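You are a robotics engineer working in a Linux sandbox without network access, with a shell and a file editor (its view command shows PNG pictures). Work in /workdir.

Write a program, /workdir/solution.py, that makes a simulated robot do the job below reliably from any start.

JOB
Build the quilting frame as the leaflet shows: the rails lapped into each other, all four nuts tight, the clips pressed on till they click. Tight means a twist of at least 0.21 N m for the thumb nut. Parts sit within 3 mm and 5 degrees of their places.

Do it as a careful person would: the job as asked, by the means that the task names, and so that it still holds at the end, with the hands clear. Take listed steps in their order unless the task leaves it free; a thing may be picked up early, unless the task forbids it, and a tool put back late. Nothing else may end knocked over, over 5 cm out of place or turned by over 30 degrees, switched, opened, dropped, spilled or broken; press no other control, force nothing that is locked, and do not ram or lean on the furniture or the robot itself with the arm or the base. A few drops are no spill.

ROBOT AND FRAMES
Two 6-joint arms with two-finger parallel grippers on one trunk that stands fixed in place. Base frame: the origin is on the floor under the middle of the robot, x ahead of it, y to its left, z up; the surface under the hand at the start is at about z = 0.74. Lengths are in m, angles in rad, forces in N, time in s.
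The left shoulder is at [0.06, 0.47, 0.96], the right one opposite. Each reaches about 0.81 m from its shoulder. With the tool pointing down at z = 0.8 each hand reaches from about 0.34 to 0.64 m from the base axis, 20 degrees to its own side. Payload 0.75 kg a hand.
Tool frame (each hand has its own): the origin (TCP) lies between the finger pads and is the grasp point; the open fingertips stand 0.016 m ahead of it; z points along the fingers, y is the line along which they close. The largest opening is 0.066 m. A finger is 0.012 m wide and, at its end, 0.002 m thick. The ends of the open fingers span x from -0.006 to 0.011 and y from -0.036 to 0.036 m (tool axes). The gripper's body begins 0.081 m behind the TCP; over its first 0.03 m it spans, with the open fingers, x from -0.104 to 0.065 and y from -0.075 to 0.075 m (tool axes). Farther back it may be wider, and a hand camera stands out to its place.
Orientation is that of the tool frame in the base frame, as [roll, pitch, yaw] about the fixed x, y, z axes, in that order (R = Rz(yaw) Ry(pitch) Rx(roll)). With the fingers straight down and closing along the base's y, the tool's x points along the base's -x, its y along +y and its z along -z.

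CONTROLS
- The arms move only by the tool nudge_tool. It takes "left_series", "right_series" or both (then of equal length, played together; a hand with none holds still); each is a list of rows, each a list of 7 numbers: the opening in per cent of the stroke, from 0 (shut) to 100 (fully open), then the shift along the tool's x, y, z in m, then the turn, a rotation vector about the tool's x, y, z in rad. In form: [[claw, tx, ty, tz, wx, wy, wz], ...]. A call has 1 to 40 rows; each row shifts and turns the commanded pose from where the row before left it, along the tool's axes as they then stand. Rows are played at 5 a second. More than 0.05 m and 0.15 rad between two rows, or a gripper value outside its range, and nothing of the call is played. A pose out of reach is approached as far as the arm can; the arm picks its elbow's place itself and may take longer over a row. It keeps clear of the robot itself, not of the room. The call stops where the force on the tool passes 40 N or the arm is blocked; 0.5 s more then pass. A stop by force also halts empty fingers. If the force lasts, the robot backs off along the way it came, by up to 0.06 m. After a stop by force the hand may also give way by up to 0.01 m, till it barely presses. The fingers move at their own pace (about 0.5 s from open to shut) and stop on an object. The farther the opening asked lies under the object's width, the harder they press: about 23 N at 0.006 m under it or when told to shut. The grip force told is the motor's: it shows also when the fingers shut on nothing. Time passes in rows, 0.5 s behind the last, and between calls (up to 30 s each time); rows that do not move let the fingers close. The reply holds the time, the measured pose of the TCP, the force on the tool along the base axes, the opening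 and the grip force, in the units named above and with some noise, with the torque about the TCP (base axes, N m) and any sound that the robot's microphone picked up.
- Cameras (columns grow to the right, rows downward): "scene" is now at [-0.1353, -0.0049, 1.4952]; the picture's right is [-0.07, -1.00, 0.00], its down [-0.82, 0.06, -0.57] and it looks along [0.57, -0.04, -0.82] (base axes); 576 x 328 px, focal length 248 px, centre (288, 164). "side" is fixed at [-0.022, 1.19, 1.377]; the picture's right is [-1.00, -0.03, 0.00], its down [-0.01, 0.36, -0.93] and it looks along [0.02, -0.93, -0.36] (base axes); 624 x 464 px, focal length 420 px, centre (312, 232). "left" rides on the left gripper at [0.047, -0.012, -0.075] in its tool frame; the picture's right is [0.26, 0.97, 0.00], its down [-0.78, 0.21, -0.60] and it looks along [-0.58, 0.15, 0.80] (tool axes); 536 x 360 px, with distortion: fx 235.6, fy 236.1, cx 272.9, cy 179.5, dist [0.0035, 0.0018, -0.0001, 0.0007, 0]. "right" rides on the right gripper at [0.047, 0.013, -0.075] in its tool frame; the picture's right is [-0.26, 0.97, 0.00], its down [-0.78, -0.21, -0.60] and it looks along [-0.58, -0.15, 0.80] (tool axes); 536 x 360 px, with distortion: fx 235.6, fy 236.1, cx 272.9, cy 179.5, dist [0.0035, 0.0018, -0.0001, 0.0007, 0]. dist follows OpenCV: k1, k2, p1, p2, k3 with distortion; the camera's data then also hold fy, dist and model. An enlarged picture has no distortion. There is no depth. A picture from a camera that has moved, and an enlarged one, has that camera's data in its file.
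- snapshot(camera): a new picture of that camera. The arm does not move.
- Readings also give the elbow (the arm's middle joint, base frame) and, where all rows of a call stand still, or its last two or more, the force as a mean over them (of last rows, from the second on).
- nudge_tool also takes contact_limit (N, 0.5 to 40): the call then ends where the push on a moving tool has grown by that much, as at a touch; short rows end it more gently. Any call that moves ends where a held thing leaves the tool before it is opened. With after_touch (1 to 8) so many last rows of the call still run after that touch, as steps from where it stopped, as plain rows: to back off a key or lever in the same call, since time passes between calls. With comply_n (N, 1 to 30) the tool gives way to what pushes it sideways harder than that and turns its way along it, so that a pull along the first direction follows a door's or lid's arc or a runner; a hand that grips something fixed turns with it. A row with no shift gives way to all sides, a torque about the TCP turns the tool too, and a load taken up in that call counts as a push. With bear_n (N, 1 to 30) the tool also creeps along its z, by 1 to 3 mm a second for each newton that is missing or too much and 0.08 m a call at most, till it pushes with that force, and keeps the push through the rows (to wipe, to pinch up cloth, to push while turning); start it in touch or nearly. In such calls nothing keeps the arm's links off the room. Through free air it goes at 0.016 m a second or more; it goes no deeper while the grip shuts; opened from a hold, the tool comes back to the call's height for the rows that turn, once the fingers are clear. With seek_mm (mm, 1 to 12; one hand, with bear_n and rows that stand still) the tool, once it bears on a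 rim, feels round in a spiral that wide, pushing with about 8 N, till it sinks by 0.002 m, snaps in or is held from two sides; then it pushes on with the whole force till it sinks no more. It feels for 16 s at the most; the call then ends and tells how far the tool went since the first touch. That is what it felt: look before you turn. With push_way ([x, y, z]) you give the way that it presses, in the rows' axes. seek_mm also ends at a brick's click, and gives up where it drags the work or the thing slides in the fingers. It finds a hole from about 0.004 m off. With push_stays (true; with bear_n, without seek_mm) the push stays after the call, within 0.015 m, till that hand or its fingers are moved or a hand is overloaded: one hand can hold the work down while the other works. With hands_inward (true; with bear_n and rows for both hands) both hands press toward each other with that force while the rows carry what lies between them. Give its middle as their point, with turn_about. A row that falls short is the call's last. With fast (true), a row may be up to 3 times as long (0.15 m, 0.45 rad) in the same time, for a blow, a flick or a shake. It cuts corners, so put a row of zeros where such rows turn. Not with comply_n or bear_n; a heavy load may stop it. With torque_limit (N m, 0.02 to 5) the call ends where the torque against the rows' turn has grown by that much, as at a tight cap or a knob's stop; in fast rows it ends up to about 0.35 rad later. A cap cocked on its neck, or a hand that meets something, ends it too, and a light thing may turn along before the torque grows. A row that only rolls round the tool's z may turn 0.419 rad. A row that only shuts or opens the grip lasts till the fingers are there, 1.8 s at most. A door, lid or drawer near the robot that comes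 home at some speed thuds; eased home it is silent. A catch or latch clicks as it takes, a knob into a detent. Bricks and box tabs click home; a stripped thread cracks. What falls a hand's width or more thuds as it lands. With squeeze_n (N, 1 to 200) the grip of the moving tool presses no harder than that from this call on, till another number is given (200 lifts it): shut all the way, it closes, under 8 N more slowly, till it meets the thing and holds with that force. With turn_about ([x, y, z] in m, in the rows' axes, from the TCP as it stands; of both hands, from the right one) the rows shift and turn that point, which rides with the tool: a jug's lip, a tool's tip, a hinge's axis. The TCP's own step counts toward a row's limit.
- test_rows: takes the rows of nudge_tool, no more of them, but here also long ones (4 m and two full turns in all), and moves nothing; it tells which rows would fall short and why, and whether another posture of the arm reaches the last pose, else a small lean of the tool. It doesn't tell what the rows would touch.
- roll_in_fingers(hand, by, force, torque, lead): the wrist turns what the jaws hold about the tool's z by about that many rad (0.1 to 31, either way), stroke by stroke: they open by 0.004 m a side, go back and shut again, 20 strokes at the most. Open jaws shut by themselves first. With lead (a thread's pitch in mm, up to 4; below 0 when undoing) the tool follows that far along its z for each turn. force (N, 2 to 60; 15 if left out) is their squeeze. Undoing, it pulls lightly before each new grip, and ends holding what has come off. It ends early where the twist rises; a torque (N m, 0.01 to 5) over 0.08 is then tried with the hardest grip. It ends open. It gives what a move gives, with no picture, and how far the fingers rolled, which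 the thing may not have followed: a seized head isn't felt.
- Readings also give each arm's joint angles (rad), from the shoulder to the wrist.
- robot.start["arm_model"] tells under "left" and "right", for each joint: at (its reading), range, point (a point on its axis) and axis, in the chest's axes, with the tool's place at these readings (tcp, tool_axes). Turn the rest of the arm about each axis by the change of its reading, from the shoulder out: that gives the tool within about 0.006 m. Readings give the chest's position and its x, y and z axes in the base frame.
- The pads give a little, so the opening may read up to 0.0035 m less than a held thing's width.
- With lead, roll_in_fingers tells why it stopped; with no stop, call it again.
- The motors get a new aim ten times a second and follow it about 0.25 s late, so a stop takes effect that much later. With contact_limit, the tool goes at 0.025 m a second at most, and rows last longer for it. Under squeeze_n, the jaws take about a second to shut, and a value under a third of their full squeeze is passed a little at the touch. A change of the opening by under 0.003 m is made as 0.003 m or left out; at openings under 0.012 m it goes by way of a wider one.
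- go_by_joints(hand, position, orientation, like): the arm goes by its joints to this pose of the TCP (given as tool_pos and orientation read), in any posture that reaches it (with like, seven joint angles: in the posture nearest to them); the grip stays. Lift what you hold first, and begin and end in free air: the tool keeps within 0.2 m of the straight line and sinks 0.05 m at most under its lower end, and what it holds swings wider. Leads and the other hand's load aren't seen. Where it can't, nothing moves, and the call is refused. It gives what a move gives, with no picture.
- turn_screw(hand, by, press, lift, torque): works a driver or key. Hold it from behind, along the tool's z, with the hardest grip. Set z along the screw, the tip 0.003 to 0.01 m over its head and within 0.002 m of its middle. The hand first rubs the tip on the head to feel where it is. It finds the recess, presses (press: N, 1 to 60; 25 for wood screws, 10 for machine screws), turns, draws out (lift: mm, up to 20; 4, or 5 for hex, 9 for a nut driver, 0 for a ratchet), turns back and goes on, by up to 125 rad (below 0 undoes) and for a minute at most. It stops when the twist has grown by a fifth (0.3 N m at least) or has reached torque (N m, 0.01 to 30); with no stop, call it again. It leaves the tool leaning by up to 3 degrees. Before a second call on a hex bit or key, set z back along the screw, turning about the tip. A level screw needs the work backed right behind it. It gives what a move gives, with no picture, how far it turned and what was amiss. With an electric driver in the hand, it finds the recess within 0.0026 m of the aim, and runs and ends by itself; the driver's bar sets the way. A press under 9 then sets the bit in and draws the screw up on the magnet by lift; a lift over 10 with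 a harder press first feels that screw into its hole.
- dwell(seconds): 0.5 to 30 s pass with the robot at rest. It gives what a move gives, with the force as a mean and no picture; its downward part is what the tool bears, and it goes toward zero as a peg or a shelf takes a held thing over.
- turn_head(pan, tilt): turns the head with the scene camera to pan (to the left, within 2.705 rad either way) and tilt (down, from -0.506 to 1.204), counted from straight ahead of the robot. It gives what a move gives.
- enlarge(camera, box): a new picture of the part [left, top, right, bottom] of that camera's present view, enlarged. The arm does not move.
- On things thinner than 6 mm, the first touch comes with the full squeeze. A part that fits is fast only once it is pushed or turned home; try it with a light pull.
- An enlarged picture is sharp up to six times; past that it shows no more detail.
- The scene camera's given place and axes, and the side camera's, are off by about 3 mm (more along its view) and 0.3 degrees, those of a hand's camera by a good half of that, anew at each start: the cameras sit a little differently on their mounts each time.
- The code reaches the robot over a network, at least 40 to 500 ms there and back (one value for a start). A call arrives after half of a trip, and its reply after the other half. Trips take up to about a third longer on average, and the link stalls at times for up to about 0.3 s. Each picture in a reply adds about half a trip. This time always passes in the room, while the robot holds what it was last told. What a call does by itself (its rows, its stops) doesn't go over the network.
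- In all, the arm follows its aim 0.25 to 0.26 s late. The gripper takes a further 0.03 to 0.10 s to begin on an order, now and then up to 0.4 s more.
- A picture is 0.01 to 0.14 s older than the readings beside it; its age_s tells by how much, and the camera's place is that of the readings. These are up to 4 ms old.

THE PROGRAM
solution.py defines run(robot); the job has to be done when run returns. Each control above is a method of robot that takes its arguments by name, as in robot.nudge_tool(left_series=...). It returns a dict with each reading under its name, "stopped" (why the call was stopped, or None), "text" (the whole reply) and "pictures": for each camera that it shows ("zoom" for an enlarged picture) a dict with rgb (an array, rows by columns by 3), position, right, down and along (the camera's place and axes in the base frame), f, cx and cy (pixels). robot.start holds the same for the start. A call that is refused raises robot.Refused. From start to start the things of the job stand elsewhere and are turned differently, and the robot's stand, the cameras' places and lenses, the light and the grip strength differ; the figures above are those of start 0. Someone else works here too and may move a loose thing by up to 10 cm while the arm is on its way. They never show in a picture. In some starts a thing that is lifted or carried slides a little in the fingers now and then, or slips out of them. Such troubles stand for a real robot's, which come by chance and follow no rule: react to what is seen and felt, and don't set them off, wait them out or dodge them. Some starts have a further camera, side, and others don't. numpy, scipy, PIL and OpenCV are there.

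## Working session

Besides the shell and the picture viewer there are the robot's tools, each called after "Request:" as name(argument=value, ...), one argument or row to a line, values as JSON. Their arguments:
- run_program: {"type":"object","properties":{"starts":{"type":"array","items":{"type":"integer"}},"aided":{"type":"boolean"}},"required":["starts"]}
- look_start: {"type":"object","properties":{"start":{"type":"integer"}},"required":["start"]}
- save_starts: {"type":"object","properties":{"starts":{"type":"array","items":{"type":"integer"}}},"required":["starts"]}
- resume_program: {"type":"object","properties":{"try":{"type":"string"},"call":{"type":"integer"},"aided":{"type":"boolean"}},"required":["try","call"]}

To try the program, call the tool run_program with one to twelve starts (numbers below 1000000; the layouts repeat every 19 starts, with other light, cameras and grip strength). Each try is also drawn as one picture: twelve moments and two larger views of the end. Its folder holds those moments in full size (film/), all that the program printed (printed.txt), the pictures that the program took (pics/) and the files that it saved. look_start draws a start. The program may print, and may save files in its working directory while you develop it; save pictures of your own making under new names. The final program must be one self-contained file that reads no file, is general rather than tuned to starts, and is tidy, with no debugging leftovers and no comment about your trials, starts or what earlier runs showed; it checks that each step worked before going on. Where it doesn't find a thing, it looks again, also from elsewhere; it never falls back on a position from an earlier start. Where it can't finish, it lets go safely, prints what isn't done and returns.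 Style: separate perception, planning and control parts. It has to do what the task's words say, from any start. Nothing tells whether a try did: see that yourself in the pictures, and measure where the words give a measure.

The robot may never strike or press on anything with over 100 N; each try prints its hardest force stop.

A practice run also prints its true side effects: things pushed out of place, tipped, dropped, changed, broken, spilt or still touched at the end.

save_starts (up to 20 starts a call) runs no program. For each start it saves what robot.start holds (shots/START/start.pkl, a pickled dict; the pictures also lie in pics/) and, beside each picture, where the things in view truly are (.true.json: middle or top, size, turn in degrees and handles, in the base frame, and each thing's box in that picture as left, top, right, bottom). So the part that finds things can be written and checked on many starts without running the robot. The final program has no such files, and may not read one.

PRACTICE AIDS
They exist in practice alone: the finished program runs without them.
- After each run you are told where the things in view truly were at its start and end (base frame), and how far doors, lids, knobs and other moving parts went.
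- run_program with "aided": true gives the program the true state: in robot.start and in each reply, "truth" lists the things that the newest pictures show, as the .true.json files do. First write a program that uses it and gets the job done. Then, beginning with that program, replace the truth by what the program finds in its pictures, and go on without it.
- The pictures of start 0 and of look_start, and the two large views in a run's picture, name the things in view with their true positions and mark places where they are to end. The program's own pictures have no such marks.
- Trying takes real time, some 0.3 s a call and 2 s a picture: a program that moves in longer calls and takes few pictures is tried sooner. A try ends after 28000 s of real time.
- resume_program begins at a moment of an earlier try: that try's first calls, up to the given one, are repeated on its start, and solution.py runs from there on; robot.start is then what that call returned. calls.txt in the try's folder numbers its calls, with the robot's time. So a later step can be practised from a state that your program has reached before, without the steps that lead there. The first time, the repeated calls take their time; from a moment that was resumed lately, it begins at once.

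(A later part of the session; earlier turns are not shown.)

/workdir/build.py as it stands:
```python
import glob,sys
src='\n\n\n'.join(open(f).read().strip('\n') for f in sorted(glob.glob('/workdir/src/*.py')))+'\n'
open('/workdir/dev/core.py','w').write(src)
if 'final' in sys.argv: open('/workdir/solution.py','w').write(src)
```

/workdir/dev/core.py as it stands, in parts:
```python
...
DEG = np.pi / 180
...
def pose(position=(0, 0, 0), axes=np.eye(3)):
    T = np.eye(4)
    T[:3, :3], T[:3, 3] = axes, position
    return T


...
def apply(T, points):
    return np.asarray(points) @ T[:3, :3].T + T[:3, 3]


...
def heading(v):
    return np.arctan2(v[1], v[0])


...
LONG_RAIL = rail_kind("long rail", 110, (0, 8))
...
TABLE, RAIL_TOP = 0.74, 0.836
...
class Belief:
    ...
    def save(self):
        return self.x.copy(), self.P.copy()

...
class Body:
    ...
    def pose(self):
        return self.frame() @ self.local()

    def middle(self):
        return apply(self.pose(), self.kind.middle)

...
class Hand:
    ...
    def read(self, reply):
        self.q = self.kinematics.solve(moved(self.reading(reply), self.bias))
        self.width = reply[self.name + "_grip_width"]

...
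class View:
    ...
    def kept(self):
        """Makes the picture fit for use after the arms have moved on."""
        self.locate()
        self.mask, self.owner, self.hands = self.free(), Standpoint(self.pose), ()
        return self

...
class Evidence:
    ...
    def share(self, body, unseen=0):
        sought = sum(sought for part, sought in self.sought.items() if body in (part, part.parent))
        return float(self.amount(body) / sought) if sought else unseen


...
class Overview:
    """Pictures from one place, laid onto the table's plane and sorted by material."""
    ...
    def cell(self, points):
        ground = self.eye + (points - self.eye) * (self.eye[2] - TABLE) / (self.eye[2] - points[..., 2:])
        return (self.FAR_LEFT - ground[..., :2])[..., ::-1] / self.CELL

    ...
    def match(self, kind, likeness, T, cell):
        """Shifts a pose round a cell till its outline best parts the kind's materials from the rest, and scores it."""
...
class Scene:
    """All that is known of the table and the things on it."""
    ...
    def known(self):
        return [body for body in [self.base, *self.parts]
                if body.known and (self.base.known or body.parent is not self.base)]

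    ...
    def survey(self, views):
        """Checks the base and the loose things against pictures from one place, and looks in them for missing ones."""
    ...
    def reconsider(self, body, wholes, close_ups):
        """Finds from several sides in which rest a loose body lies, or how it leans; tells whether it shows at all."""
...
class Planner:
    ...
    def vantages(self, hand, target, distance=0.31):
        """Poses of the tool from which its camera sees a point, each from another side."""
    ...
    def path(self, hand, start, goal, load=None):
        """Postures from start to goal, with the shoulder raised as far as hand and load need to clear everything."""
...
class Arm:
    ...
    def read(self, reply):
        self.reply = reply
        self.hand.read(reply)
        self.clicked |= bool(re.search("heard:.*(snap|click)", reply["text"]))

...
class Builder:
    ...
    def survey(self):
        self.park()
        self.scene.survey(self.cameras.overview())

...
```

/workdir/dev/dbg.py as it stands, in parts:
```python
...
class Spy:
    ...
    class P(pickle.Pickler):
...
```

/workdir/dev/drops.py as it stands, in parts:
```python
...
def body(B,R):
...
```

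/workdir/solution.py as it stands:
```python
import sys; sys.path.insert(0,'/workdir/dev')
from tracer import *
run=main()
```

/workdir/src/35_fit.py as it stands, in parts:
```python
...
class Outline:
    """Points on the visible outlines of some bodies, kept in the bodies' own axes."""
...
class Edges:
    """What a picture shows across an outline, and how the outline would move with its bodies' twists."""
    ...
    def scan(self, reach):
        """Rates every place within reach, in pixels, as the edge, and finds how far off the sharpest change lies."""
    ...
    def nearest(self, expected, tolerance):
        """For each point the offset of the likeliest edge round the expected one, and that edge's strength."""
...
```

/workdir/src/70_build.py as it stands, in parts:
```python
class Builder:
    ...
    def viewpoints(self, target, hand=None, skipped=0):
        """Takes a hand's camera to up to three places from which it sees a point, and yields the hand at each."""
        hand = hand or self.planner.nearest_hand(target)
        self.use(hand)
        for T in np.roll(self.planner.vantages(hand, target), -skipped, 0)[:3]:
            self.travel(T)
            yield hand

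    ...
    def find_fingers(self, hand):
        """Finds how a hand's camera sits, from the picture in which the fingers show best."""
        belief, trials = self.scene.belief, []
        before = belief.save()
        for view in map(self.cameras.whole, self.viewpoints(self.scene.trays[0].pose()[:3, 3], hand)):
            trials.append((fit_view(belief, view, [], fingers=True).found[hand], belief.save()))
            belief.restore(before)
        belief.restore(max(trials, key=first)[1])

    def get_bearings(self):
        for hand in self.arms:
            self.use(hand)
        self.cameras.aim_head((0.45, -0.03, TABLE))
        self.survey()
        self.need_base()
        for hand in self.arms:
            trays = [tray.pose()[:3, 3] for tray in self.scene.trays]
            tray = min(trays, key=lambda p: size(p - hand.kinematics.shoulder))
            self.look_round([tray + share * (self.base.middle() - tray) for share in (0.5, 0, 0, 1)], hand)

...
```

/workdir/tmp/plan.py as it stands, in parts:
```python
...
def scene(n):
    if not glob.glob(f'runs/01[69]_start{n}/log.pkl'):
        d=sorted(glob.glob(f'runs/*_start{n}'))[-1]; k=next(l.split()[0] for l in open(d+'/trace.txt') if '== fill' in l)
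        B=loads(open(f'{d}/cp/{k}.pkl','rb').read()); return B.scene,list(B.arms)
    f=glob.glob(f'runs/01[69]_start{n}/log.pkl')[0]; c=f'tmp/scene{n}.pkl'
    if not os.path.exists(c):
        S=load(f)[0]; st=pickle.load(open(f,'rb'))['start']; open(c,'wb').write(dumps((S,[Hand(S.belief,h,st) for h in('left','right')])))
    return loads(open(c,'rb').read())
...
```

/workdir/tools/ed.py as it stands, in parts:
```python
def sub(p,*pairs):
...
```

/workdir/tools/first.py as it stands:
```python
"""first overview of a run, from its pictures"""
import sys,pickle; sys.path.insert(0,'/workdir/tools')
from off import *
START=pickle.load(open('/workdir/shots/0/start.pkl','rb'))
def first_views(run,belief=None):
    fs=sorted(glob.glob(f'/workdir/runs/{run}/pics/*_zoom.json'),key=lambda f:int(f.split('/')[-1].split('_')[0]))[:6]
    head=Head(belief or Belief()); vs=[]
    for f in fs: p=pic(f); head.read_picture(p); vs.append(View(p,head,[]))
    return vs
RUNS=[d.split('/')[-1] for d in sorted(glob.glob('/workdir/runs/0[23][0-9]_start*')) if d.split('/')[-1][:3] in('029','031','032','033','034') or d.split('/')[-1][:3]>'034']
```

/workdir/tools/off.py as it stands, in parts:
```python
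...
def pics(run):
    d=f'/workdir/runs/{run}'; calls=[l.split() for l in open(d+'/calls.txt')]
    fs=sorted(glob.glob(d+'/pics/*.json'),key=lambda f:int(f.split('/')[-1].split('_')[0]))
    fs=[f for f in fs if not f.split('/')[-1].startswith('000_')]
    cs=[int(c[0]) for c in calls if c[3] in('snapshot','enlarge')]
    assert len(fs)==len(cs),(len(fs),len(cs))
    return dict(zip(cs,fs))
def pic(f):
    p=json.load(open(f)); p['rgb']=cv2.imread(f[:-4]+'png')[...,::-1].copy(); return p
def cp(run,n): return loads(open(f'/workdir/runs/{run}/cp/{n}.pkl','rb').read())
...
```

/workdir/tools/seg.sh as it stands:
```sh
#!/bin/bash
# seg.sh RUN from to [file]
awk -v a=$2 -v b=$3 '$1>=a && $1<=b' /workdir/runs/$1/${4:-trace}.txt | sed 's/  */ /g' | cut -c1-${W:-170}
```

```bash
cd /workdir; cat src/30_belief.py; cat dev/tracer.py
```

```text
# ======================================================================================
# Perception: one Kalman filter holds the errors of arms and cameras and the parts' poses
# ======================================================================================

class Belief:
    CAPACITY = 320

    def __init__(self):
        self.x = np.zeros(self.CAPACITY)
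        self.P = np.zeros((self.CAPACITY, self.CAPACITY))
        self.used = 0

    def add(self, sigmas):
        index = np.arange(self.used, self.used + len(sigmas))
        self.used += len(sigmas)
        self.reset(index, sigmas)
        return index

    def reset(self, index, sigmas, kept=0.0):
        """Forgets what is known of some unknowns, but for the share that is kept."""
        self.x[index] *= kept
        self.P[index, :] *= kept
        self.P[:, index] *= kept
        self.loosen(index, np.asarray(sigmas) * np.sqrt(1 - kept ** 2))

    def loosen(self, index, sigmas):
        self.P[index, index] += np.square(sigmas)

    def save(self):
        return self.x.copy(), self.P.copy()

    def restore(self, saved):
        self.x, self.P = saved[0].copy(), saved[1].copy()


def doubt(shift, turn):
    """Standard deviations of a pose, from mm and degrees."""
    return np.concatenate([np.ones(3) * shift * MM, np.ones(3) * turn * DEG])


class Body:
    """A part, placed in the room, on another body or in a hand.

    One that was found anew, or doesn't show as expected, is doubtful till it has been seen from several sides.
    """

    def __init__(self, belief, kind):
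        self.belief, self.kind, self.index = belief, kind, belief.add(np.zeros(6))
        self.parent, self.anchor, self.known = None, pose(), False
        self.doubtful = False

    def put(self, T, sigmas, parent=None):
        self.parent, self.known = parent, True
        self.anchor = inverse(self.frame()) @ T @ pose(self.kind.middle)
        self.belief.reset(self.index, sigmas)

    def lose(self):
        """Notes that it isn't known where it is; it keeps its last pose in the room."""
        self.put(self.pose(), np.zeros(6))
        self.known = False

    def loosen(self, sigmas):
        self.belief.loosen(self.index, sigmas)

    def slide(self, T):
        """Notes that it was slid along the table to about this pose."""
        self.anchor = moved(T @ pose(self.kind.middle), -self.belief.x[self.index])
        self.loosen(self.freedom())

    def freedom(self):
        """How it may move unnoticed: the base along the table, a part in every way."""
        turn = 4 * min(1, 0.08 / self.kind.extent[0])
        if self.kind is BASE:
            return doubt([3, 3, 0], [0, 0, turn])
        return doubt(2.5 if self.parent else [3, 3, 1], turn)

    def covers(self, eye, point):
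        """Whether it lies in the line of sight to a point, in front or behind."""
        eye, point = apply(inverse(self.pose()), [eye, point])
        return np.isfinite(self.kind.hull.crossing(eye, (point - eye)[None])[0])

    def frame(self):
        return self.parent.pose() if self.parent else pose()

    def local(self):
        return moved(self.anchor, self.belief.x[self.index]) @ pose(-self.kind.middle)

    def pose(self):
        return self.frame() @ self.local()

    def middle(self):
        return apply(self.pose(), self.kind.middle)

    def jacobian(self):
        J = self.parent.jacobian() if self.parent else np.zeros((6, Belief.CAPACITY))
        J[:, self.index] += twists(self.middle(), self.frame()[:3, :3])
        return J


class Fixture:
    """Something that stays where it is."""

    def __init__(self, kind, T):
        self.kind, self.place = kind, T

    def pose(self):
        return self.place


class Hand:
    """Where a hand and its camera truly are, given what the motors read."""

    PLAY = np.array([1.2, 1.2, 1.2, 2.0, 2.0, 2.0]) * 1e-3
    ERRORS = np.concatenate([[12, 10, 12, 35, 30, 25],      # the joints' zeros
                             [3, 5, 5, 4, 4, 2],            # their gains
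                             [2] * 12,                      # lean of their axes
                             [8, 8],                        # sag of shoulder and elbow
                             [2.5, 2.5, 2.5]]) * 1e-3       # the shoulder's place
    # A finger, in mm from its pad: convex pieces that hide things, and clean edges with their outward side.
    FINGER = [np.array(piece) * MM for piece in (
        [(-2, 0, 16), (7.5, 0, 16), (7.5, 3.6, 16), (-28, 7, -55), (24, 6, -45), (19, 27, -40), (-10, 40, -60)],
        [(23, 7, -42), (21, 32, -38), (28, 9, -50), (27, 36, -48), (20, 48, -50), (27, 8, -66), (27, 40, -66),
         (-28, 7, -55), (-20, 8, -75), (0, 60, -70)])]
    EDGES = np.array([[(-1.5, 0, 16), (7.1, 0, 16.2), (0, -1, 1)],
                      [(-2.6, 0.1, 14), (-12.8, 2.9, -14), (-1, -1, 0)],
                      [(7.6, 4.4, 14), (12.6, 14.3, -10), (1, 0, 1)]]) * MM

    HOUSING = [Block((-20, 22), (-75, 75), (-108, -81), DARK), Block((22, 64), (-20, 20), (-98, -70), DARK),
               Block((-104, -35), (-23, 23), (-135, -88), DARK), Block((-38, 38), (-38, 38), (-220, -115), DARK)]

    def __init__(self, belief, name, start):
        self.belief, self.name = belief, name
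        self.kinematics = Kinematics(start["arm_model"][name], np.array(start["chest position"]))
        self.index = belief.add(np.concatenate([self.PLAY, self.ERRORS]))
        self.mount_index = belief.add(doubt(2, 0.25))
        side = 1 if name == "left" else -1
        right, along = np.array([0.2565 * side, 0.9666, 0]), np.array([-0.5773, 0.1532 * side, 0.802])
        self.mount = pose((0.0471, -0.0125 * side, -0.0755), nearest_axes([right, np.cross(along, right), along]))
        tool = camera_pose(start["pictures"][name]) @ inverse(self.mount)
        self.bias = difference(tool, self.reading(start))
        self.q = self.seen_q = self.kinematics.solve(tool)
        self.width = start[name + "_grip_width"]

    def reading(self, reply):
        axes = Rotation.from_euler("xyz", reply[self.name + "_orientation"]).as_matrix()
        return pose(reply[self.name + "_tool_pos"], axes)

    def read(self, reply):
        self.q = self.kinematics.solve(moved(self.reading(reply), self.bias))
        self.width = reply[self.name + "_grip_width"]

    def read_picture(self, picture):
        """Takes the posture from a picture; the more the arm has moved, the less is known of its joints' play."""
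        self.q = self.kinematics.solve(camera_pose(picture) @ inverse(self.mount))
        self.belief.reset(self.index[:6], self.PLAY, np.exp(-size(self.q - self.seen_q) / 0.8))
        self.seen_q = self.q

    def error_twists(self, q):
        tool, points, links = self.kinematics.chain(q)
        turns = np.array([twists(point, axes)[:, 3:] for point, axes in zip(points, links)])
        joints = np.arange(6)
        own = turns[joints, :, [2, 1, 1, 2, 1, 2]].T
        levers = np.linalg.norm((points[4] - points[1:3])[:, :2], axis=1)
        return tool, np.hstack([own, own, own * (q - [0, 0.3, 1.5, 0, 1, 0]), turns[:, :, 0].T,
                                turns[joints, :, [1, 2, 2, 1, 2, 1]].T, own[:, 1:3] * levers, np.eye(6)[:, :3]])

    def pose(self, q=None):
        tool, errors = self.error_twists(self.q if q is None else q)
        step = errors @ self.belief.x[self.index]
        return moved(tool, np.concatenate([step[:3] + np.cross(step[3:], tool[:3, 3]), step[3:]]))

    def posture(self, T):
        """The motor angles at which the hand truly has a pose."""
        aim = T
        for _ in range(3):
            q = self.kinematics.solve(aim)
            aim = moved(T, difference(self.kinematics.forward(q), self.pose(q)))
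        return self.kinematics.solve(aim)

    def jacobian(self):
        J = np.zeros((6, Belief.CAPACITY))
        J[:, self.index] = self.error_twists(self.q)[1]
        return J

    def camera(self):
        tool, J = self.pose(), self.jacobian()
        T = tool @ moved(self.mount, self.belief.x[self.mount_index])
        J[:, self.mount_index] = twists(T[:3, 3], tool[:3, :3])
        return T, J

    def on_fingers(self, points):
        return on_fingers(points, self.width)

    def pieces(self, whole):
        """The corners of the convex pieces of the fingers, or of the whole arm."""
        pieces = [corners for piece in self.FINGER for corners in self.on_fingers(piece)]
        pieces += [box_corners(block.low, block.high) for block in self.HOUSING if whole]
        tool, joints = self.pose(), self.kinematics.chain(self.q)[1]
        links = [np.vstack([box_corners(end - 0.04, end + 0.04) for end in joints[k:k + 2]]) for k in (1, 2) if whole]
        return [apply(tool, corners) for corners in pieces] + links


def on_fingers(points, opening):
    return [(points + Y * opening / 2) * [1, side, 1] for side in (-1, 1)]


class Head:
    """Where the scene camera truly is."""

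    name = "scene"

    def __init__(self, belief):
        self.belief, self.index, self.given = belief, belief.add(doubt([3, 3, 7], 0.35)), pose()

    def read_picture(self, picture):
        self.given = camera_pose(picture)

    def camera(self):
        T = self.given @ moved(pose(), self.belief.x[self.index])
        J = np.zeros((6, Belief.CAPACITY))
        J[:, self.index] = twists(T[:3, 3], T[:3, :3])
        return T, J


class Standpoint:
    """Where a camera was."""

    def __init__(self, T):
        self.place = T

    def camera(self):
        return self.place, np.zeros((6, Belief.CAPACITY))


def nearest_axes(rows):
    return Rotation.from_matrix(np.array(rows, float).T).as_matrix()


def camera_pose(picture):
    return pose(picture["position"], nearest_axes([picture["right"], picture["down"], picture["along"]]))


class View:
    """A picture with its lens."""

    def __init__(self, picture, owner, hands=()):
        self.owner, self.hands, self.rgb = owner, hands, np.asarray(picture["rgb"])
        self.smooth = cv2.GaussianBlur(self.rgb.astype(np.float32), (0, 0), 0.8)
        self.shape = np.array(self.rgb.shape[1::-1])
        self.focal = np.array([picture["f"], picture.get("fy", picture["f"])])
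        self.centre = np.array([picture["cx"], picture["cy"]]) - 0.5
        self.dist, self.mask = picture.get("dist", np.zeros(5)), np.ones(self.rgb.shape[:2], bool)
        self.locate()

    def kept(self):
        """Makes the picture fit for use after the arms have moved on."""
        self.locate()
        self.mask, self.owner, self.hands = self.free(), Standpoint(self.pose), ()
        return self

    def locate(self):
        self.pose, self.jacobian = self.owner.camera()
        self.eye = self.pose[:3, 3]

    def depth(self, points):
        return (points - self.eye) @ self.pose[:3, 2]

    def project(self, points):
        local = (points - self.eye) @ self.pose[:3, :3]
        x, y = np.moveaxis(local[..., :2] / np.maximum(local[..., 2:], 0.003), -1, 0)
        k1, k2, p1, p2, _ = self.dist
        r2 = np.minimum(x * x + y * y, 3)
        scale = 1 + k1 * r2 + k2 * r2 * r2 + 2 * p1 * y + 2 * p2 * x
        return np.stack([x * scale + p2 * r2, y * scale + p1 * r2], -1) * self.focal + self.centre

    def free(self):
        """A mask of the pixels that the robot doesn't hide."""
        mask = self.mask.astype(np.uint8)
        for hand in self.hands:
            for corners in hand.pieces(hand is not self.owner):
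                if hand is not self.owner and self.depth(corners).min() < 0.05:
                    continue
                hull = cv2.convexHull(np.clip(self.project(corners), -2e4, 2e4).astype(np.int32))
                cv2.fillConvexPoly(mask, hull, 0)
                border = 2 + 0.002 * self.focal[0] / max(0.09, self.depth(corners).min())
                cv2.polylines(mask, [hull], True, 0, int(border))
        return mask > 0
"""dev harness: text trace, overlays, checkpoints for resume"""
import os,sys,json,glob,resource
from dbg import *
from core import *
import core
np.set_printoptions(precision=1,suppress=True,linewidth=250)
class Tap(Spy):
    n=0; t=0; last=None
    def __getattr__(s,name):
        f=getattr(s._r,name)
        def g(**kw):
            r=f(**kw); s.n+=1; s.truth=r.get('truth') or s.truth; s.t=r.get('time_s',s.t)
            if name in('nudge_tool','roll_in_fingers'):
                s.last=r; e=[l for l in extra(r) if l.strip() and 'so far' not in l]; h='left' if 'left_series' in kw or kw.get('hand')=='left' else 'right'
                CALLS.write(f"{s.n} {s.t:.0f} {h[0]} rows{len(kw.get(h+'_series',[]))} { {k:v for k,v in kw.items() if 'series' not in k} or ''} p{r[h+'_tool_pos']} F{r[h+'_force']} T{r[h+'_torque']} w{r[h+'_grip_width']} g{r[h+'_gripper_force']} {e or ''}\n"); CALLS.flush()
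                if e: say('!',[l[:75] for l in e],r[h+'_force'])
            return r
        return g
D=[0]; R=None; B=None
def say(*a): LOG.write(f'{R.n:4d} {R.t:4.0f} '+' '*D[0]+' '.join(str(x) for x in a)+'\n'); LOG.flush()
def nm(x):
    if isinstance(x,Body): return x.kind.name+str(x.index[0]//6)
    if isinstance(x,Seat): return f'{x.kind.name}@{(x.place[:2,3]*1000).round()}'
    if isinstance(x,Hand): return x.name
    if isinstance(x,(float,np.floating)): return '%.4g'%x
    if isinstance(x,(bool,np.bool_,str,int)): return str(x)
    return ''
def spy(cls,name,after=None,before=True):
    f=getattr(cls,name,None)
    if f is None: return
    def g(s,*a,**k):
        if before: say(name,*map(nm,a),safe(before,s,*a) if callable(before) else '')
        D[0]+=1
        try: r=f(s,*a,**k)
        except Exception as e:
            if not hasattr(e,'told'): e.told=1; say('TROUBLE',e if isinstance(e,Trouble) else traceback.format_exc(limit=-4))
            raise
        finally: D[0]-=1
        if after: say(name+':',safe(after,s,r,*a))
        return r
    setattr(cls,name,g)
def truth(b):
    l=[t for t in R.truth or [] if KINDS.get(t['name']) is b.kind]
    if not l: return ''
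    t=min(l,key=lambda t:size(t['centre']-b.middle()))
    return '' if size(t['centre']-b.middle())>.03 else f"true-belief {(apply(true_pose(t),b.kind.middle)-b.middle())*1000} z{t['foot_top_z'][0]} tilt{t['tilt']} yaw{t['yaw']}"
def brief(ev,only=None): return ' '.join('%s%d'%(b.kind.name[:2],min(9,ev.found[b]/ev.sought[b]*10)) for b in ev.sought)
def keep(view): safe(lambda:cv2.imwrite(f'ov/{R.n:04d}{view.owner.name[0]}.jpg',overlay(view,1)[...,::-1]))
def safe(f,*a):
    try: return f(*a)
    except Exception as e: return f'LOGBUG {e!r}'
def hook():
    tilt=lambda T:int(round(np.arctan2(-T[2,0],-T[2,2])/DEG))
    for n in 'survey look_round draw_base_near set_down bring_over put_on recover tighten hunt press_home wiggle fetch'.split(): spy(Builder,n)
    spy(Builder,'examine',lambda s,r,b:f'{b.middle()*1000} up {b.pose()[2,:3]} {truth(b)}')
    spy(Scene,'reconsider',lambda s,r,b,w,c:f'{r} up {b.pose()[2,:3]}',False)
    spy(Scene,'find_among',lambda s,r,b,*a:f'{r} {FA} {FA.clear() or ""}',False)
    FA=[]; fa=Scene.fit_all
    def fit_all(s,views):
        r=fa(s,views); f=sys._getframe(1)
        if f.f_code.co_name=='find_among': FA.append(round(float(r.share(f.f_locals['body'])),2))
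        return r
    Scene.fit_all=fit_all
    spy(Builder,'approach',None,lambda s,b,h:f'{s.arm.name} tilt {tilt(h)} at {b.middle()*1000} up {b.pose()[:3,2]*57}')
    spy(Builder,'pick',lambda s,r,b,hand,h:f'in hand {difference(b.local()@pose(b.kind.middle),inverse(h)@pose(b.kind.middle))*[1e3,1e3,1e3,57,57,57]}',False)
    of=Builder.offsets; seen=[0]
    def offsets(s,seat):
        r=of(s,seat)
        if seen[0]!=R.n: seen[0]=R.n; say('offsets',(r*1000).ravel(),'F',s.arm.reply[s.arm.name+'_force'] if s.arm else '')
        return r
    Builder.offsets=offsets
    spy(Builder,'inspect',lambda s,r,seat,rise:f'{r} {(apply(seat.body.local(),seat.kind.middle)-apply(seat.place,seat.kind.middle))*1e3} {truth(seat.body)}',False); spy(Builder,'twist',lambda s,r,b,arc:f'{r:.2f} {TW} arc {len(arc)} z {b.local()[2,3]*1e3-101:.1f} {truth(b)} {TW.clear() or ""}',False)
    TW=[]; tw=Arm.twist; Arm.twist=lambda s,p:(TW.append(round(float(tw(s,p)),2)),tw(s,p))[1]
    spy(Arm,'press',lambda s,r,*a:f'{r} F {s.reply[s.name+"_force"]}',False)
    spy(Arm,'settle',lambda s,r,*a:'%.2f'%(r*1e3),False)
    spy(Scene,'survey',lambda s,r,*a:f'known {len(s.known())} base {s.base.middle()*1000} {heading(s.base.pose()[:3,0])/DEG:.1f} fallen {[nm(b) for b in s.known() if b.pose()[2,2]<.8]}',False)
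    tr=Scene.track
    def track(s,view,watched):
        P=[b.local()@pose(b.kind.middle) for b in watched]; r=tr(s,view,watched); keep(view)
        say('look',brief(r),*[f'| {nm(b)} {difference(b.local()@pose(b.kind.middle),p)*[1e3,1e3,1e3,57,57,57]}' for b,p in zip(watched,P)]); return r
    Scene.track=track; ft=Scene.fit
    def fit(s,view,bodies=None):
        P=B.held and B.held.local(); r=ft(s,view,bodies)
        if sys._getframe(1).f_code.co_name not in('track','confirm','refine') and not FA: keep(view); say('fit',view.owner.name,brief(r),difference(B.held.local(),P)*[1e3,1e3,1e3,57,57,57] if B.held in r.sought else '')
        return r
    Scene.fit=fit
    for n in('fill','tighten','recover','examine','inspect'):
        if not hasattr(Builder,n): continue
        def cp(s,*a,f=getattr(Builder,n),n=n):
            open(f'cp/{R.n}.pkl','wb').write(dumps(s)); n=='fill' and say('==',n,*map(nm,a),'rss',rss()); r=f(s,*a)
            return r
        setattr(Builder,n,cp)
def main(body=None,resume=None):
    def run(robot):
        global R,B,LOG,CALLS
        for d in('ov','cp'): os.makedirs(d,exist_ok=True)
        R=Tap(robot); LOG=open('trace.txt','w'); CALLS=open('moves.txt','w'); hook()
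        try:
            if resume:
                R.n=resume[1]; B=loads(open(f'/workdir/runs/{resume[0]}/cp/{resume[1]}.pkl','rb').read(),R)
                new=leaflet()
                for a,b in zip(sum(new,[]),sum(B.steps,[])): a.body,a.done,a.place=b.body,b.done,b.place
                B.steps=new; B.troubles=(Trouble,robot.Refused,ValueError,IndexError,cv2.error)
            else: B=Builder(R)
            try: body(B,R) if body else (B.build(),print(B.report()),say('BUILT'))
            except B.troubles as t: say('GIVE UP',t); B.give_up(); print(B.report())
        except Exception: print(traceback.format_exc(limit=-3)); say(traceback.format_exc())
        open(f'cp/{R.n}.pkl','wb').write(dumps(B)); say('END cpu',int(time.process_time()),'rss',resource.getrusage(0).ru_maxrss//1000)
    return run
```

```bash
cd /workdir; sed -n 95,212p src/20_shapes.py; cat tools/sg.sh
```

```text
    def distance(self, points):
        beyond = np.maximum(self.low - points, points - self.high)
        return np.linalg.norm(np.maximum(beyond, 0), axis=-1) + np.minimum(beyond.max(axis=-1), 0)


class Bore:
    """The mouth of an upright hole, facing up or down; its measures are given in mm."""

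    bevel = 0

    def __init__(self, radius, height, facing=1, at=(0, 0), tone=DARK):
        self.radius, self.at, self.facing, self.tone = radius * MM, np.array([*at, height]) * MM, facing, tone

    def outline(self, eye, spacing):
        angles = spread(2 * np.pi, min(0.5, spacing / self.radius))
        if unit(eye - self.at)[2] * self.facing < 0.2:
            angles = angles[:0]
        radial = np.stack([np.cos(angles), np.sin(angles), 0 * angles], 1)
        return rounded(eye, self.at + self.radius * radial, np.cross(Z, radial), radial, 0)


class Kind:
    """A sort of thing. Its first rest is the right way up; the others are ways in which it may have fallen."""

    def __init__(self, name, materials, hull, solids=(), bores=(), rests=(), reversible=False):
        self.name, self.materials, self.hull = name, materials, hull
        self.solids, self.bores = list(solids) or [hull], list(bores)
        self.round, self.reversible = isinstance(hull, Cylinder), reversible
        self.extent = np.array([2 * hull.radius] * 2 + [hull.top]) if self.round else hull.high - hull.low
        self.height, self.small = self.extent[2], self.extent.max() < 0.05
        self.middle = Z * self.height / 2
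        self.marks = np.array([bore.at for bore in bores if bore.facing < 0] or [0 * X] * self.round
                              or [X * self.extent[0] / 2, -X * self.extent[0] / 2])
        self.corners = box_corners(np.min([s.low for s in self.solids], 0), np.max([s.high for s in self.solids], 0))
        self.rests = [rotation(np.multiply(turn, DEG)) for turn in [(0, 0, 0), *rests]]
        spins = [rotation(Z * angle * DEG) for angle in range(0, 360, 10 if self.round else 180)]
        spins += [R @ rotation(Y * np.pi) for R in spins if reversible]
        self.symmetries = np.array([pose(self.middle - R @ self.middle, R) for R in spins])

    def bounds(self, T):
        corners = apply(T, self.corners)
        return corners.min(axis=0), corners.max(axis=0)

    def resting(self, point, yaw, rest=np.eye(3)):
        """The pose of the thing lying in a rest with its middle over a point of a level surface."""
        return pose(point + Z * (np.abs(rest[2]) @ self.extent) / 2, rotation(Z * yaw) @ rest) @ pose(-self.middle)

    def swings(self, T, reach):
        """The turns about the three axes that move its ends by so many mm, when it lies as at T."""
        extent = np.abs(T[:3, :3]) @ self.extent
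        return 2 * reach * MM / np.sqrt(extent @ extent - extent ** 2)

    def doubt(self, T, shift, reach):
        return np.append(np.ones(3) * shift * MM, self.swings(T, reach))

    def levelled(self, T):
        """The pose of a round thing, spun so that its y axis lies level."""
        return T @ pose(axes=rotation(Z * heading(T[2, :3]) * self.round))

    def upright(self, T):
        return (np.abs(T) if self.reversible else T)[..., 2, 2] > 0.72

    def settled(self, T):
        """The pose into which the thing tips when it is let go on a level surface."""
        corners, axis = apply(T, self.corners), np.argmax(np.abs(T[2, :3]))
        edge = corners[corners[:, 2] < corners[:, 2].min() + 2 * MM].mean(axis=0)
        return turned(T, swing(T[:3, axis] * np.sign(T[2, axis]), Z), edge)

    def cloud(self, spacing=0.01):
        """Points on a grid that fills the thing's hull."""
        grid = np.meshgrid(*[np.linspace(-e / 2, e / 2, 2 + int(e / spacing)) for e in self.extent])
        points = np.stack(grid, -1).reshape(-1, 3)
        if self.round:
            points[:, :2] /= np.maximum(1, np.linalg.norm(points[:, :2], axis=1, keepdims=True) / self.hull.radius)
        return points + self.middle


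def slab(length, width, height, tone=WOOD, bevel=0.5):
    return Block((-length / 2, length / 2), (-width / 2, width / 2), (0, height), tone, bevel)


def rail_kind(name, hole, lap):
    solids, bores = [slab(2 * hole - 25, 24, 16, bevel=1)], []
    for s in (-1, 1):
        solids += [Block((s * (hole - 12.5), s * (hole + 12.5)), (-12, 12), lap, WOOD, 1),
                   Block((s * (hole + 12.5), s * (hole + 24)), (-12, 12), (0, 16), WOOD, 1)]
        bores += [Bore(5, lap[1], 1, (s * hole, 0)), Bore(5, lap[0], -1, (s * hole, 0))]
    return Kind(name, {"wood": 1, "plate": 0.8, "brass": 0.6, "tray": 0.4}, slab(2 * hole + 48, 24, 16), solids, bores,
                [UPSIDE_DOWN, ON_LEFT, ON_RIGHT])


UPSIDE_DOWN, ON_LEFT, ON_RIGHT, ON_FRONT, ON_BACK = (0, 180, 0), (-90, 0, 0), (90, 0, 0), (0, 90, 0), (0, -90, 0)
CORNERS = [(110, 75), (-110, 75), (-110, -75), (110, -75)]
BASE = Kind("base", {"plate": 1, "wood": 0.7}, slab(270, 200, 20, ORANGE, 3),
            [Block((-135, 135), (-100, 100), (2, 20), ORANGE, 3.5)]
            + [Cylinder(4, 20, 114, STEEL, 1.6, at) for at in CORNERS])
LEG = Kind("leg", {"white": 1, "black": 0.6}, Cylinder(12, 0, 60, WHITE, 1), [], [Bore(4.6, 60), Bore(4.6, 0, -1)],
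           [ON_FRONT], True)
LONG_RAIL = rail_kind("long rail", 110, (0, 8))
SHORT_RAIL = rail_kind("short rail", 75, (8, 16))
WASHER = Kind("washer", {"black": 1}, Cylinder(12, 0, 5, DARK, 1), reversible=True)
NUT = Kind("thumb nut", {"brass": 1}, Cylinder(13.7, 0, 16, BRASS),
           [Cylinder(13.6, 5, 16, BRASS, 1.2), Cylinder(8.3, 0, 5, BRASS, 0.3)],
           [Bore(4.2, 16), Bore(4.2, 0, -1)], [UPSIDE_DOWN, ON_FRONT, ON_BACK])
CLIP = Kind("clip", {"teal": 1}, slab(40, 30.6, 17), [Block((-20, 20), (-15.3, 15.3), (14, 17), TEAL, 1.2)]
            + [Block((-20, 20), (s * 12.3, s * 15.3), (0, 15), TEAL) for s in (-1, 1)],
            [], [UPSIDE_DOWN, ON_LEFT, ON_RIGHT, ON_FRONT, ON_BACK])
TRAY = slab(300, 230, 8)
PARTS_TRAY = Kind("parts tray", {"tray": 1, "white": 0.5, "teal": 0.4, "brass": 0.4}, TRAY,
                  [TRAY] + [Cylinder(4, 8, 24, WOOD, at=(x, y)) for x in (-37.5, 112.5) for y in (-81, -27, 27, 81)])
RAIL_TRAY = Kind("rail tray", {"felt": 1, "wood": 0.2}, slab(286, 206, 8), [slab(300, 220, 8)])
PLATFORM = Kind("platform", None, slab(200, 1400, 100))
EASEL = Kind("easel", None, slab(200, 450, 400))
KIT = {LONG_RAIL: 2, SHORT_RAIL: 2, LEG: 4, CLIP: 4, NUT: 4, WASHER: 4}

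TABLE, RAIL_TOP = 0.74, 0.836
STUDS = np.array([(x, y, 114) for x, y in CORNERS]) * MM
#!/bin/bash
W=${W:-170} /workdir/tools/seg.sh $1 $2 $3 | grep -v " fit \| settle\| survey $\| recover\| fetch " | sed -E "s/ (${DROP:-th|wa|cl|le})[0-9]\b//g; s/-?0\.[0-4]? /0 /g"
```

```bash
cd /workdir; python3 build.py; time python3 tmp/fing.py 2>&1 | cut -c1-200
```

```text
101 | l run 0.85 own 0.83 min 0.75    0.5 -0.1 -1.9  d  0.2  0.2 -0.4 ptp 0.5 | r run 1.00 own 1.00 min 0.89   -0.5  0.8  1.8  d  0.2 -0.2  0.1 ptp 0.3
103 | l run 0.89 own 0.88 min 0.78   -0.8  0.6 -1.0  d  0.1  0.1 -0.2 ptp 0.1 | r run 0.99 own 0.97 min 0.97   -2.3  0.3  1.8  d  0.3  0.1  0.2 ptp 0.3
104 | l run 0.92 own 0.88 min 0.78   -2.9  0.2  1.5  d -0.1 -0.1  0.5 ptp 1.8 | r run 1.00 own 1.00 min 0.97   -0.4  1.4 -1.6  d  0.2 -0.0 -0.4 ptp 0.1
105 | l run 0.92 own 0.92 min 0.72    1.2  1.7 -1.6  d  0.2  0.1 -0.4 ptp 0.2 | r run 1.00 own 1.00 min 0.97    2.5 -1.1 -2.1  d  0.3 -0.2 -0.5 ptp 0.2
106 | l run 0.88 own 0.90 min 0.75   -0.3  0.2 -0.4  d  0.3  0.2 -0.1 ptp 0.4 | r run 0.99 own 0.99 min 0.97    0.3 -0.7 -1.2  d -0.0 -0.2 -0.4 ptp 0.1
107 | l run 0.93 own 0.93 min 0.78   -3.2  0.6  1.4  d -0.3  0.1 -0.0 ptp 0.3 | r run 1.00 own 1.00 min 0.97   -1.5 -0.3  2.4  d  0.2  0.1  0.6 ptp 0.2
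108 | l run 0.82 own 0.90 min 0.69   -0.8 -1.3 -1.3  d  0.0 -0.2  0.3 ptp 1.9 | r run 1.00 own 1.00 min 0.97   -1.4 -1.8  0.7  d  0.1  0.1  0.1 ptp 0.1
109 | l run 0.90 own 0.94 min 0.69   -0.6  0.5  1.3  d  0.2 -0.3  0.0 ptp 1.9 | r run 0.99 own 0.99 min 0.97   -1.8  0.1 -0.4  d -0.0 -0.2 -0.2 ptp 0.2
110 | l run 0.94 own 0.93 min 0.69   -0.2 -0.6 -0.4  d -0.0  0.1 -0.2 ptp 0.2 | r run 1.00 own 1.00 min 0.94    0.1 -0.6  0.4  d  0.3 -0.1 -0.1 ptp 0.2
111 | l run 0.89 own 0.89 min 0.72   -1.4 -0.7 -1.6  d  0.1 -0.1 -0.4 ptp 0.1 | r run 0.99 own 0.99 min 0.94    0.0  0.6 -1.0  d  0.2 -0.1 -0.4 ptp 0.2
113 | l run 0.90 own 0.93 min 0.69   -1.1 -0.1  1.5  d -0.1  0.1 -0.1 ptp 1.4 | r run 0.99 own 0.97 min 0.97    0.0  1.0  0.1  d  0.3 -0.5 -0.2 ptp 0.4
99 | l run 0.90 own 0.90 min 0.86   -0.9 -1.1  1.4  d  0.4  0.0  0.4 ptp 0.4 | r run 1.00 own 1.00 min 0.97   -0.5  0.1 -0.3  d  0.1 -0.1 -0.1 ptp 0.2
307 | l run 0.92 own 0.92 min 0.72   -0.2  1.8 -0.2  d  0.0 -0.5 -0.0 ptp 0.5 | r run 1.00 own 1.00 min 1.00   -0.7  0.7  1.1  d  0.1 -0.1  0.2 ptp 0.2
308 | l run 0.86 own 0.88 min 0.78   -2.9 -0.2  0.1  d  0.1  0.3 -0.1 ptp 0.3 | r run 1.00 own 1.00 min 0.97   -0.4  0.1  1.2  d  0.1 -0.3 -0.1 ptp 0.1
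310 | l run 0.88 own 0.89 min 0.69   -1.6 -0.5  2.6  d  0.2  0.2  0.3 ptp 0.4 | r run 0.99 own 0.99 min 0.92    1.2  0.9 -0.8  d  0.3 -0.1  0.1 ptp 0.2
311 | l run 0.90 own 0.94 min 0.69   -1.6 -0.9  0.8  d -0.1 -0.1  0.2 ptp 0.9 | r run 0.99 own 0.99 min 0.94   -0.4 -0.4 -0.7  d  0.3 -0.3 -0.3 ptp 0.3
312 | l run 0.90 own 0.89 min 0.78    1.9  0.6 -1.3  d  0.3  0.1 -0.3 ptp 0.3 | r run 0.97 own 0.99 min 0.97   -0.8 -0.7  3.1  d  0.2 -0.1  0.2 ptp 0.4
313 | l run 0.96 own 0.96 min 0.81   -2.1  0.8 -0.4  d -0.0 -0.3 -0.0 ptp 0.1 | r run 0.99 own 0.99 min 0.94   -0.0  0.4  0.4  d  0.2 -0.0  0.2 ptp 0.1
314 | l run 0.86 own 0.88 min 0.72   -1.9 -0.2  0.3  d -0.2 -0.1  0.2 ptp 1.3 | r run 0.99 own 0.99 min 0.97    1.0 -1.1 -0.9  d  0.4  0.2 -0.0 ptp 0.1
315 | l run 0.85 own 0.86 min 0.75    2.4 -0.8 -3.4  d  0.5 -0.5 -0.7 ptp 0.6 | r run 0.97 own 0.99 min 0.94   -2.2  1.0  0.5  d -0.0 -0.3 -0.2 ptp 0.2
316 | l run 0.89 own 0.89 min 0.69   -0.4 -1.3  0.1  d -0.0  0.1 -0.4 ptp 0.3 | r run 0.32 own 1.00 min 0.94   -1.4  0.1  1.3  d -0.7 -1.4 -0.9 ptp 0.2
317 | l run 0.83 own 0.92 min 0.67   -0.8  0.1 -0.3  d  0.2  0.1 -0.0 ptp 1.2 | r run 1.00 own 0.99 min 0.97   -1.2  1.3  2.3  d  0.2 -0.1 -0.0 ptp 0.1
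318 | l run 0.44 own 0.96 min 0.75    2.5 -1.7 -0.9  d -0.3  1.4 -0.7 ptp 0.2 | r run 1.00 own 1.00 min 0.94    0.7  0.8  0.7  d -0.2 -0.3 -0.2 ptp 0.2
319 | l run 0.99 own 0.99 min 0.75    1.2  0.5 -2.0  d -0.2 -0.2 -0.3 ptp 0.4 | r run 1.00 own 1.00 min 0.94   -1.1  0.5 -0.2  d -0.1 -0.0 -0.1 ptp 0.2
real	0m8.780s
user	0m7.825s
sys	0m0.466s
```

```bash
cd /workdir; cat tools/ed.py; python3 - <<'E'
import sys; sys.path.insert(0,'tools')
from ed import sub
sub('70_','''        belief, trials = self.scene.belief, []
        before = belief.save()
        for view in map(self.cameras.whole, self.viewpoints(self.scene.trays[0].pose()[:3, 3], hand)):
''','''        belief, before, trials = self.scene.belief, self.scene.belief.save(), []
        backdrop = np.array([0.36, hand.kinematics.shoulder[1] / 6, TABLE])
        for view in map(self.cameras.whole, self.viewpoints(backdrop, hand)):
''','''        for hand in self.arms:
            trays = [tray.pose()[:3, 3] for tray in self.scene.trays]
''','''        for hand in self.arms:
            self.find_fingers(hand)
            trays = [tray.pose()[:3, 3] for tray in self.scene.trays]
''')
E
python3 build.py; cat > tmp/v.py <<'E'
import sys; sys.path.insert(0,'/workdir/tools')
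from off import *
B=cp('034_start307',sorted(int(f.split('/')[-1][:-4]) for f in glob.glob('/workdir/runs/034_start307/cp/*'))[0])
for h in B.arms:
    print(h.name,len(B.planner.vantages(h,np.array([0.36,h.kinematics.shoulder[1]/6,TABLE]))))
E
python3 tmp/v.py
```

```text
def sub(p,*pairs):
    import glob
    p=glob.glob(f'/workdir/src/{p}*')[0] if '/' not in p else p
    s=open(p).read()
    for a,b in zip(pairs[::2],pairs[1::2]):
        if '...<>...' in a:
            h,t=a.split('...<>...'); assert s.count(h)==1,(p,h,s.count(h)); i=s.index(h); j=s.index(t,i+len(h)) if t else len(s); s=s[:i]+b+s[j:]
        else:
            assert s.count(a)==1,(p,a,s.count(a)); s=s.replace(a,b)
    open(p,'w').write(s)
left 6
right 6
```

```bash
cd /workdir; cat > tmp/first1.py <<'E'
import sys; sys.path.insert(0,'/workdir/tools')
from first import *
import core
conf=Scene.confirm
def c(s,body,poses,views,needed):
    ft=Scene.fit; sh=[]
    def f(s,view,bodies=None):
        r=ft(s,view,bodies); sh.append(round(r.share(body),2)); return r
    Scene.fit=f
    r=conf(s,body,poses,views,needed); Scene.fit=ft
    if 'rail' in body.kind.name and sh: print('  ',body.kind.name,needed,'score %.2f'%poses[0][0],(apply(poses[0][1],body.kind.middle)*1000).round(),sh,r)
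    return r
Scene.confirm=c
for run in sys.argv[1:] or RUNS:
    S=Scene(); vs=first_views(run,S.belief); print(run); S.survey(vs)
    if len(sys.argv)>1:
        o=Overview(vs); im=np.ascontiguousarray(o.rgb.astype(np.uint8)); im=cv2.resize(im,None,fx=3,fy=3)
        for b in S.known():
            if 'rail' in b.kind.name: cv2.polylines(im,[cv2.convexHull((3*o.cell(apply(b.pose(),b.kind.corners))).astype(np.int32))],True,(255,0,0) if b.kind is LONG_RAIL else (0,0,255),1)
        cv2.imwrite('tmp/a.png',im[400:1000,200:1100,::-1])
E
python3 tmp/first1.py 034_start319; python3 tmp/first1.py > tmp/first1.txt; grep True tmp/first1.txt | awk '{print $1,$5,$(NF-1)}' | tr -d '[]' | sort -k3 -n | head -12; echo; grep False tmp/first1.txt | head -20
```

```text
034_start319
   long rail 0.8 score 0.90 [555. 156. 748.] [1.0] True
   long rail 0.8 score 0.86 [609.  85. 748.] [1.0] True
   short rail 0.8 score 0.90 [474. 283. 748.] [1.0] True
   short rail 0.8 score 0.78 [648. 283. 748.] [0.98] True
Still running in the background as job /tmp/bash_jobs.1000/068d10ee3147 (pid 12271).
```

View /workdir/tmp/a.png

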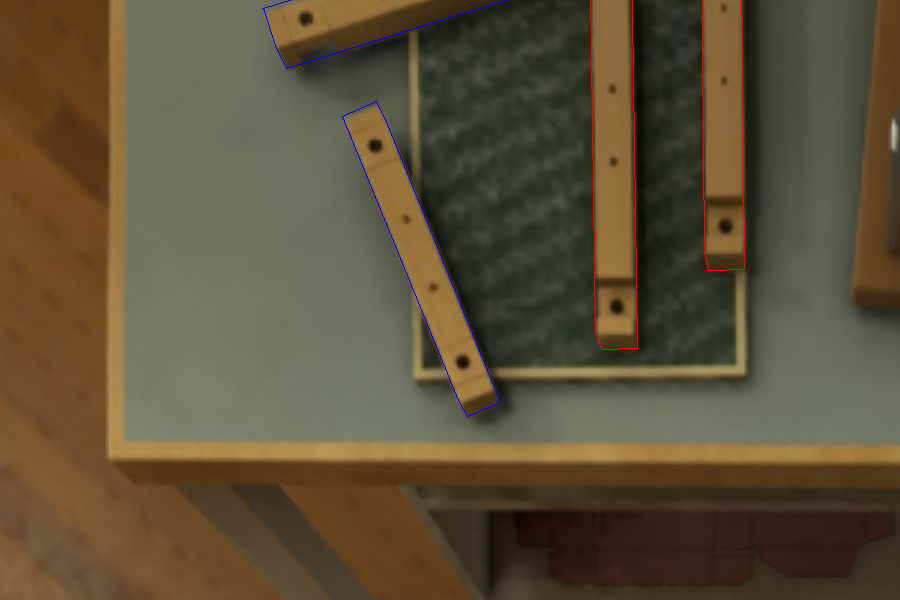

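```bash
cd /workdir; nproc; wc -l tmp/first1.txt; tools/sg.sh 034_start313 285 345 | head -60; ls runs/034_start313/cp | sort -n | tr '\n' ' '
```

```text
2
171 tmp/first1.txt
 288 479 look ba9 lo9 | long rail1 [0 0 0 0 0 -0.2]
 291 491 approach long rail1 right tilt 0 at [336.5 -33.2 768.9] up [ 0 0 57. ]
 295 501 look ba9 lo9 lo9 sh8 | long rail1 [ 0 0 -0.7 0 0 -0.1]
 297 503 look ba8 lo9 lo9 | long rail1 [ 0 0 0 0 0 0 ]
 299 505 look ba8 lo9 lo9 | long rail1 [ 0 0 0 0 0 0 ]
 306 513 look ba8 lo9 lo9 | long rail1 [ 0 0 0 0 -0.7 0.2]
 306 513 pick: in hand [0 0 0 0 -0.9 0.2]
 306 513 bring_over long rail@[ 0 -75.] 
 308 516 ! ['stopped in row 6 (right hand): the held thing left the tool; the commanded '] [0.2, 0.8, -2.5]
 309 517 TROUBLE the long rail has left the fingers
 321 531 survey: known 21 base [365.1 -57.7 750.3] 2.7 fallen []
 321 531 == fill long rail@[ 0 -75.] rss 136
 321 531 examine long rail1 
 334 563 reconsider: True up [0 0 -1. ]
 334 563 examine: [326.2 -5.1 768. ] up [0 0 -1. ] 
 337 591 approach long rail2 left tilt 10 at [431.4 124.4 756.5] up [ 0 0 57. ]
 341 602 look ba9 lo9 sh9 sh9 | long rail2 [ 0 0 0 0 0 -0.]
 343 604 look lo9 sh9 sh9 | long rail2 [0 0 0 0 0 -0.]
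 345 606 look lo9 sh9 sh9 | long rail2 [ 0 0 0 0 0 0.]
86.pkl 125.pkl 129.pkl 183.pkl 187.pkl 220.pkl 224.pkl 257.pkl 261.pkl 309.pkl 321.pkl 410.pkl 414.pkl 426.pkl 446.pkl 457.pkl 473.pkl 484.pkl 542.pkl 555.pkl 567.pkl 579.pkl 591.pkl 603.pkl 615.pkl 627.pkl 639.pkl 651.pkl 663.pkl 675.pkl 691.pkl 
```

```bash
cd /workdir; cat > tools/exam.py <<'E'
"""replays an examine step: exam(run, call) -> B, body, wholes, close_ups"""
import sys,re; sys.path.insert(0,'/workdir/tools')
from off import *
def exams(run):
    L=open(f'/workdir/runs/{run}/trace.txt').read().split('\n'); out=[]
    for i,l in enumerate(L):
        m=re.match(r'\s*(\d+)\s+\d+\s+examine (.*?)(\d+) ',l)
        if m:
            e=next((x for x in L[i+1:] if 'reconsider:' in x or 'TROUBLE' in x or 'examine:' in x),'')
            if 'reconsider' in e: out.append((int(m[1]),int(e.split()[0]),int(m[3]),m[2],e.split('reconsider:')[1]))
    return out
def exam(run,a):
    a,b,idx,name,res=next(e for e in exams(run) if e[0]==a)
    B=cp(run,a); P=pics(run); body=next(p for p in B.scene.parts if p.index[0]//6==idx); W=[];C=[]
    ks=[k for k in P if a<k<=b]; h=P[ks[0]].split('_')[-1][:-5]; B.cameras.hands[h].width=0.0659
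    for k in ks: (C if 'zoom' in P[k] else W).append(view(B,pic(P[k]),h).kept())
    return B,body,W,C
def draw(v,body,others=()):
    im=v.rgb.copy(); o=Outline(v,[body],others)
    if len(o.owner):
        e=Edges(o); e.scan(4*e.noise.max()+3); f,s=e.nearest(0*e.noise,2*e.noise); ok=(abs(f)<3*e.noise)&(s>.25)
        for p,g in zip(e.pixels,ok): cv2.circle(im,tuple(p.round().astype(int).tolist()),1,(0,255,0) if g else (255,0,0),-1)
    return im
E
cat > tmp/e1.py <<'E'
import sys; sys.path.insert(0,'/workdir/tools')
from exam import *
B,body,W,C=exam(sys.argv[1],int(sys.argv[2]))
print('before',body.middle()*1e3,body.pose()[2,:3],heading(body.pose()[:3,0])/DEG)
rf=Scene.refine; n=[0]
def r(s,b,v):
    m=b.middle(); x=rf(s,b,v); n[0]+=1
    if n[0]<14: print((m*1e3).round(),'->',(b.middle()*1e3).round(),b.pose()[2,:3].round(1),round(heading(b.pose()[:3,0])/DEG),round(x,2))
    return x
Scene.refine=r
print(B.scene.reconsider(body,W,C),n,body.middle()*1e3,body.pose()[2,:3])
oth=[b for b in B.scene.known() if b is not body]
cv2.imwrite('tmp/a.png',np.vstack([np.hstack([draw(v,body,oth) for v in vs]) for vs in (C,)])[...,::-1])
E
python3 tmp/e1.py 034_start313 321; wc -l tmp/first1.txt
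```

```text
before [342.72 -28.68 764.77] [-0.01 -0.01  1.  ] 124.07798158247823
[320.  11. 762.] -> [320.  11. 762.] [0. 0. 1.] 127 0.24
[322.   9. 762.] -> [322.   9. 762.] [-0.  0. -1.] -53 0.17
[320.  10. 766.] -> [324.   8. 763.] [ 0. -1.  0.] 126 0.45
[320.  10. 766.] -> [319.   9. 766.] [ 0.  1. -0.] 125 0.32
[331.   5. 762.] -> [331.   5. 762.] [0. 0. 1.] 129 0.14
[332.   3. 762.] -> [332.   3. 762.] [-0.  0. -1.] -51 0.14
[331.  -3. 766.] -> [331.  -3. 766.] [ 0. -1.  0.] 129 0.13
[331.  -3. 766.] -> [331.  -3. 766.] [0. 1. 0.] 129 0.16
[368. -36. 762.] -> [368. -36. 762.] [0. 0. 1.] 131 0.1
[367. -36. 762.] -> [367. -36. 762.] [-0.  0. -1.] -49 0.13
[364. -38. 766.] -> [364. -38. 766.] [ 0. -1.  0.] 131 0.12
[364. -38. 766.] -> [364. -38. 766.] [0. 1. 0.] 131 0.15
[321.  10. 762.] -> [321.  10. 762.] [ 0.  0. -1.] -51 0.16
True [200] [324.64  -7.08 771.2 ] [ 0.2  -0.97  0.14]
260 tmp/first1.txt
```

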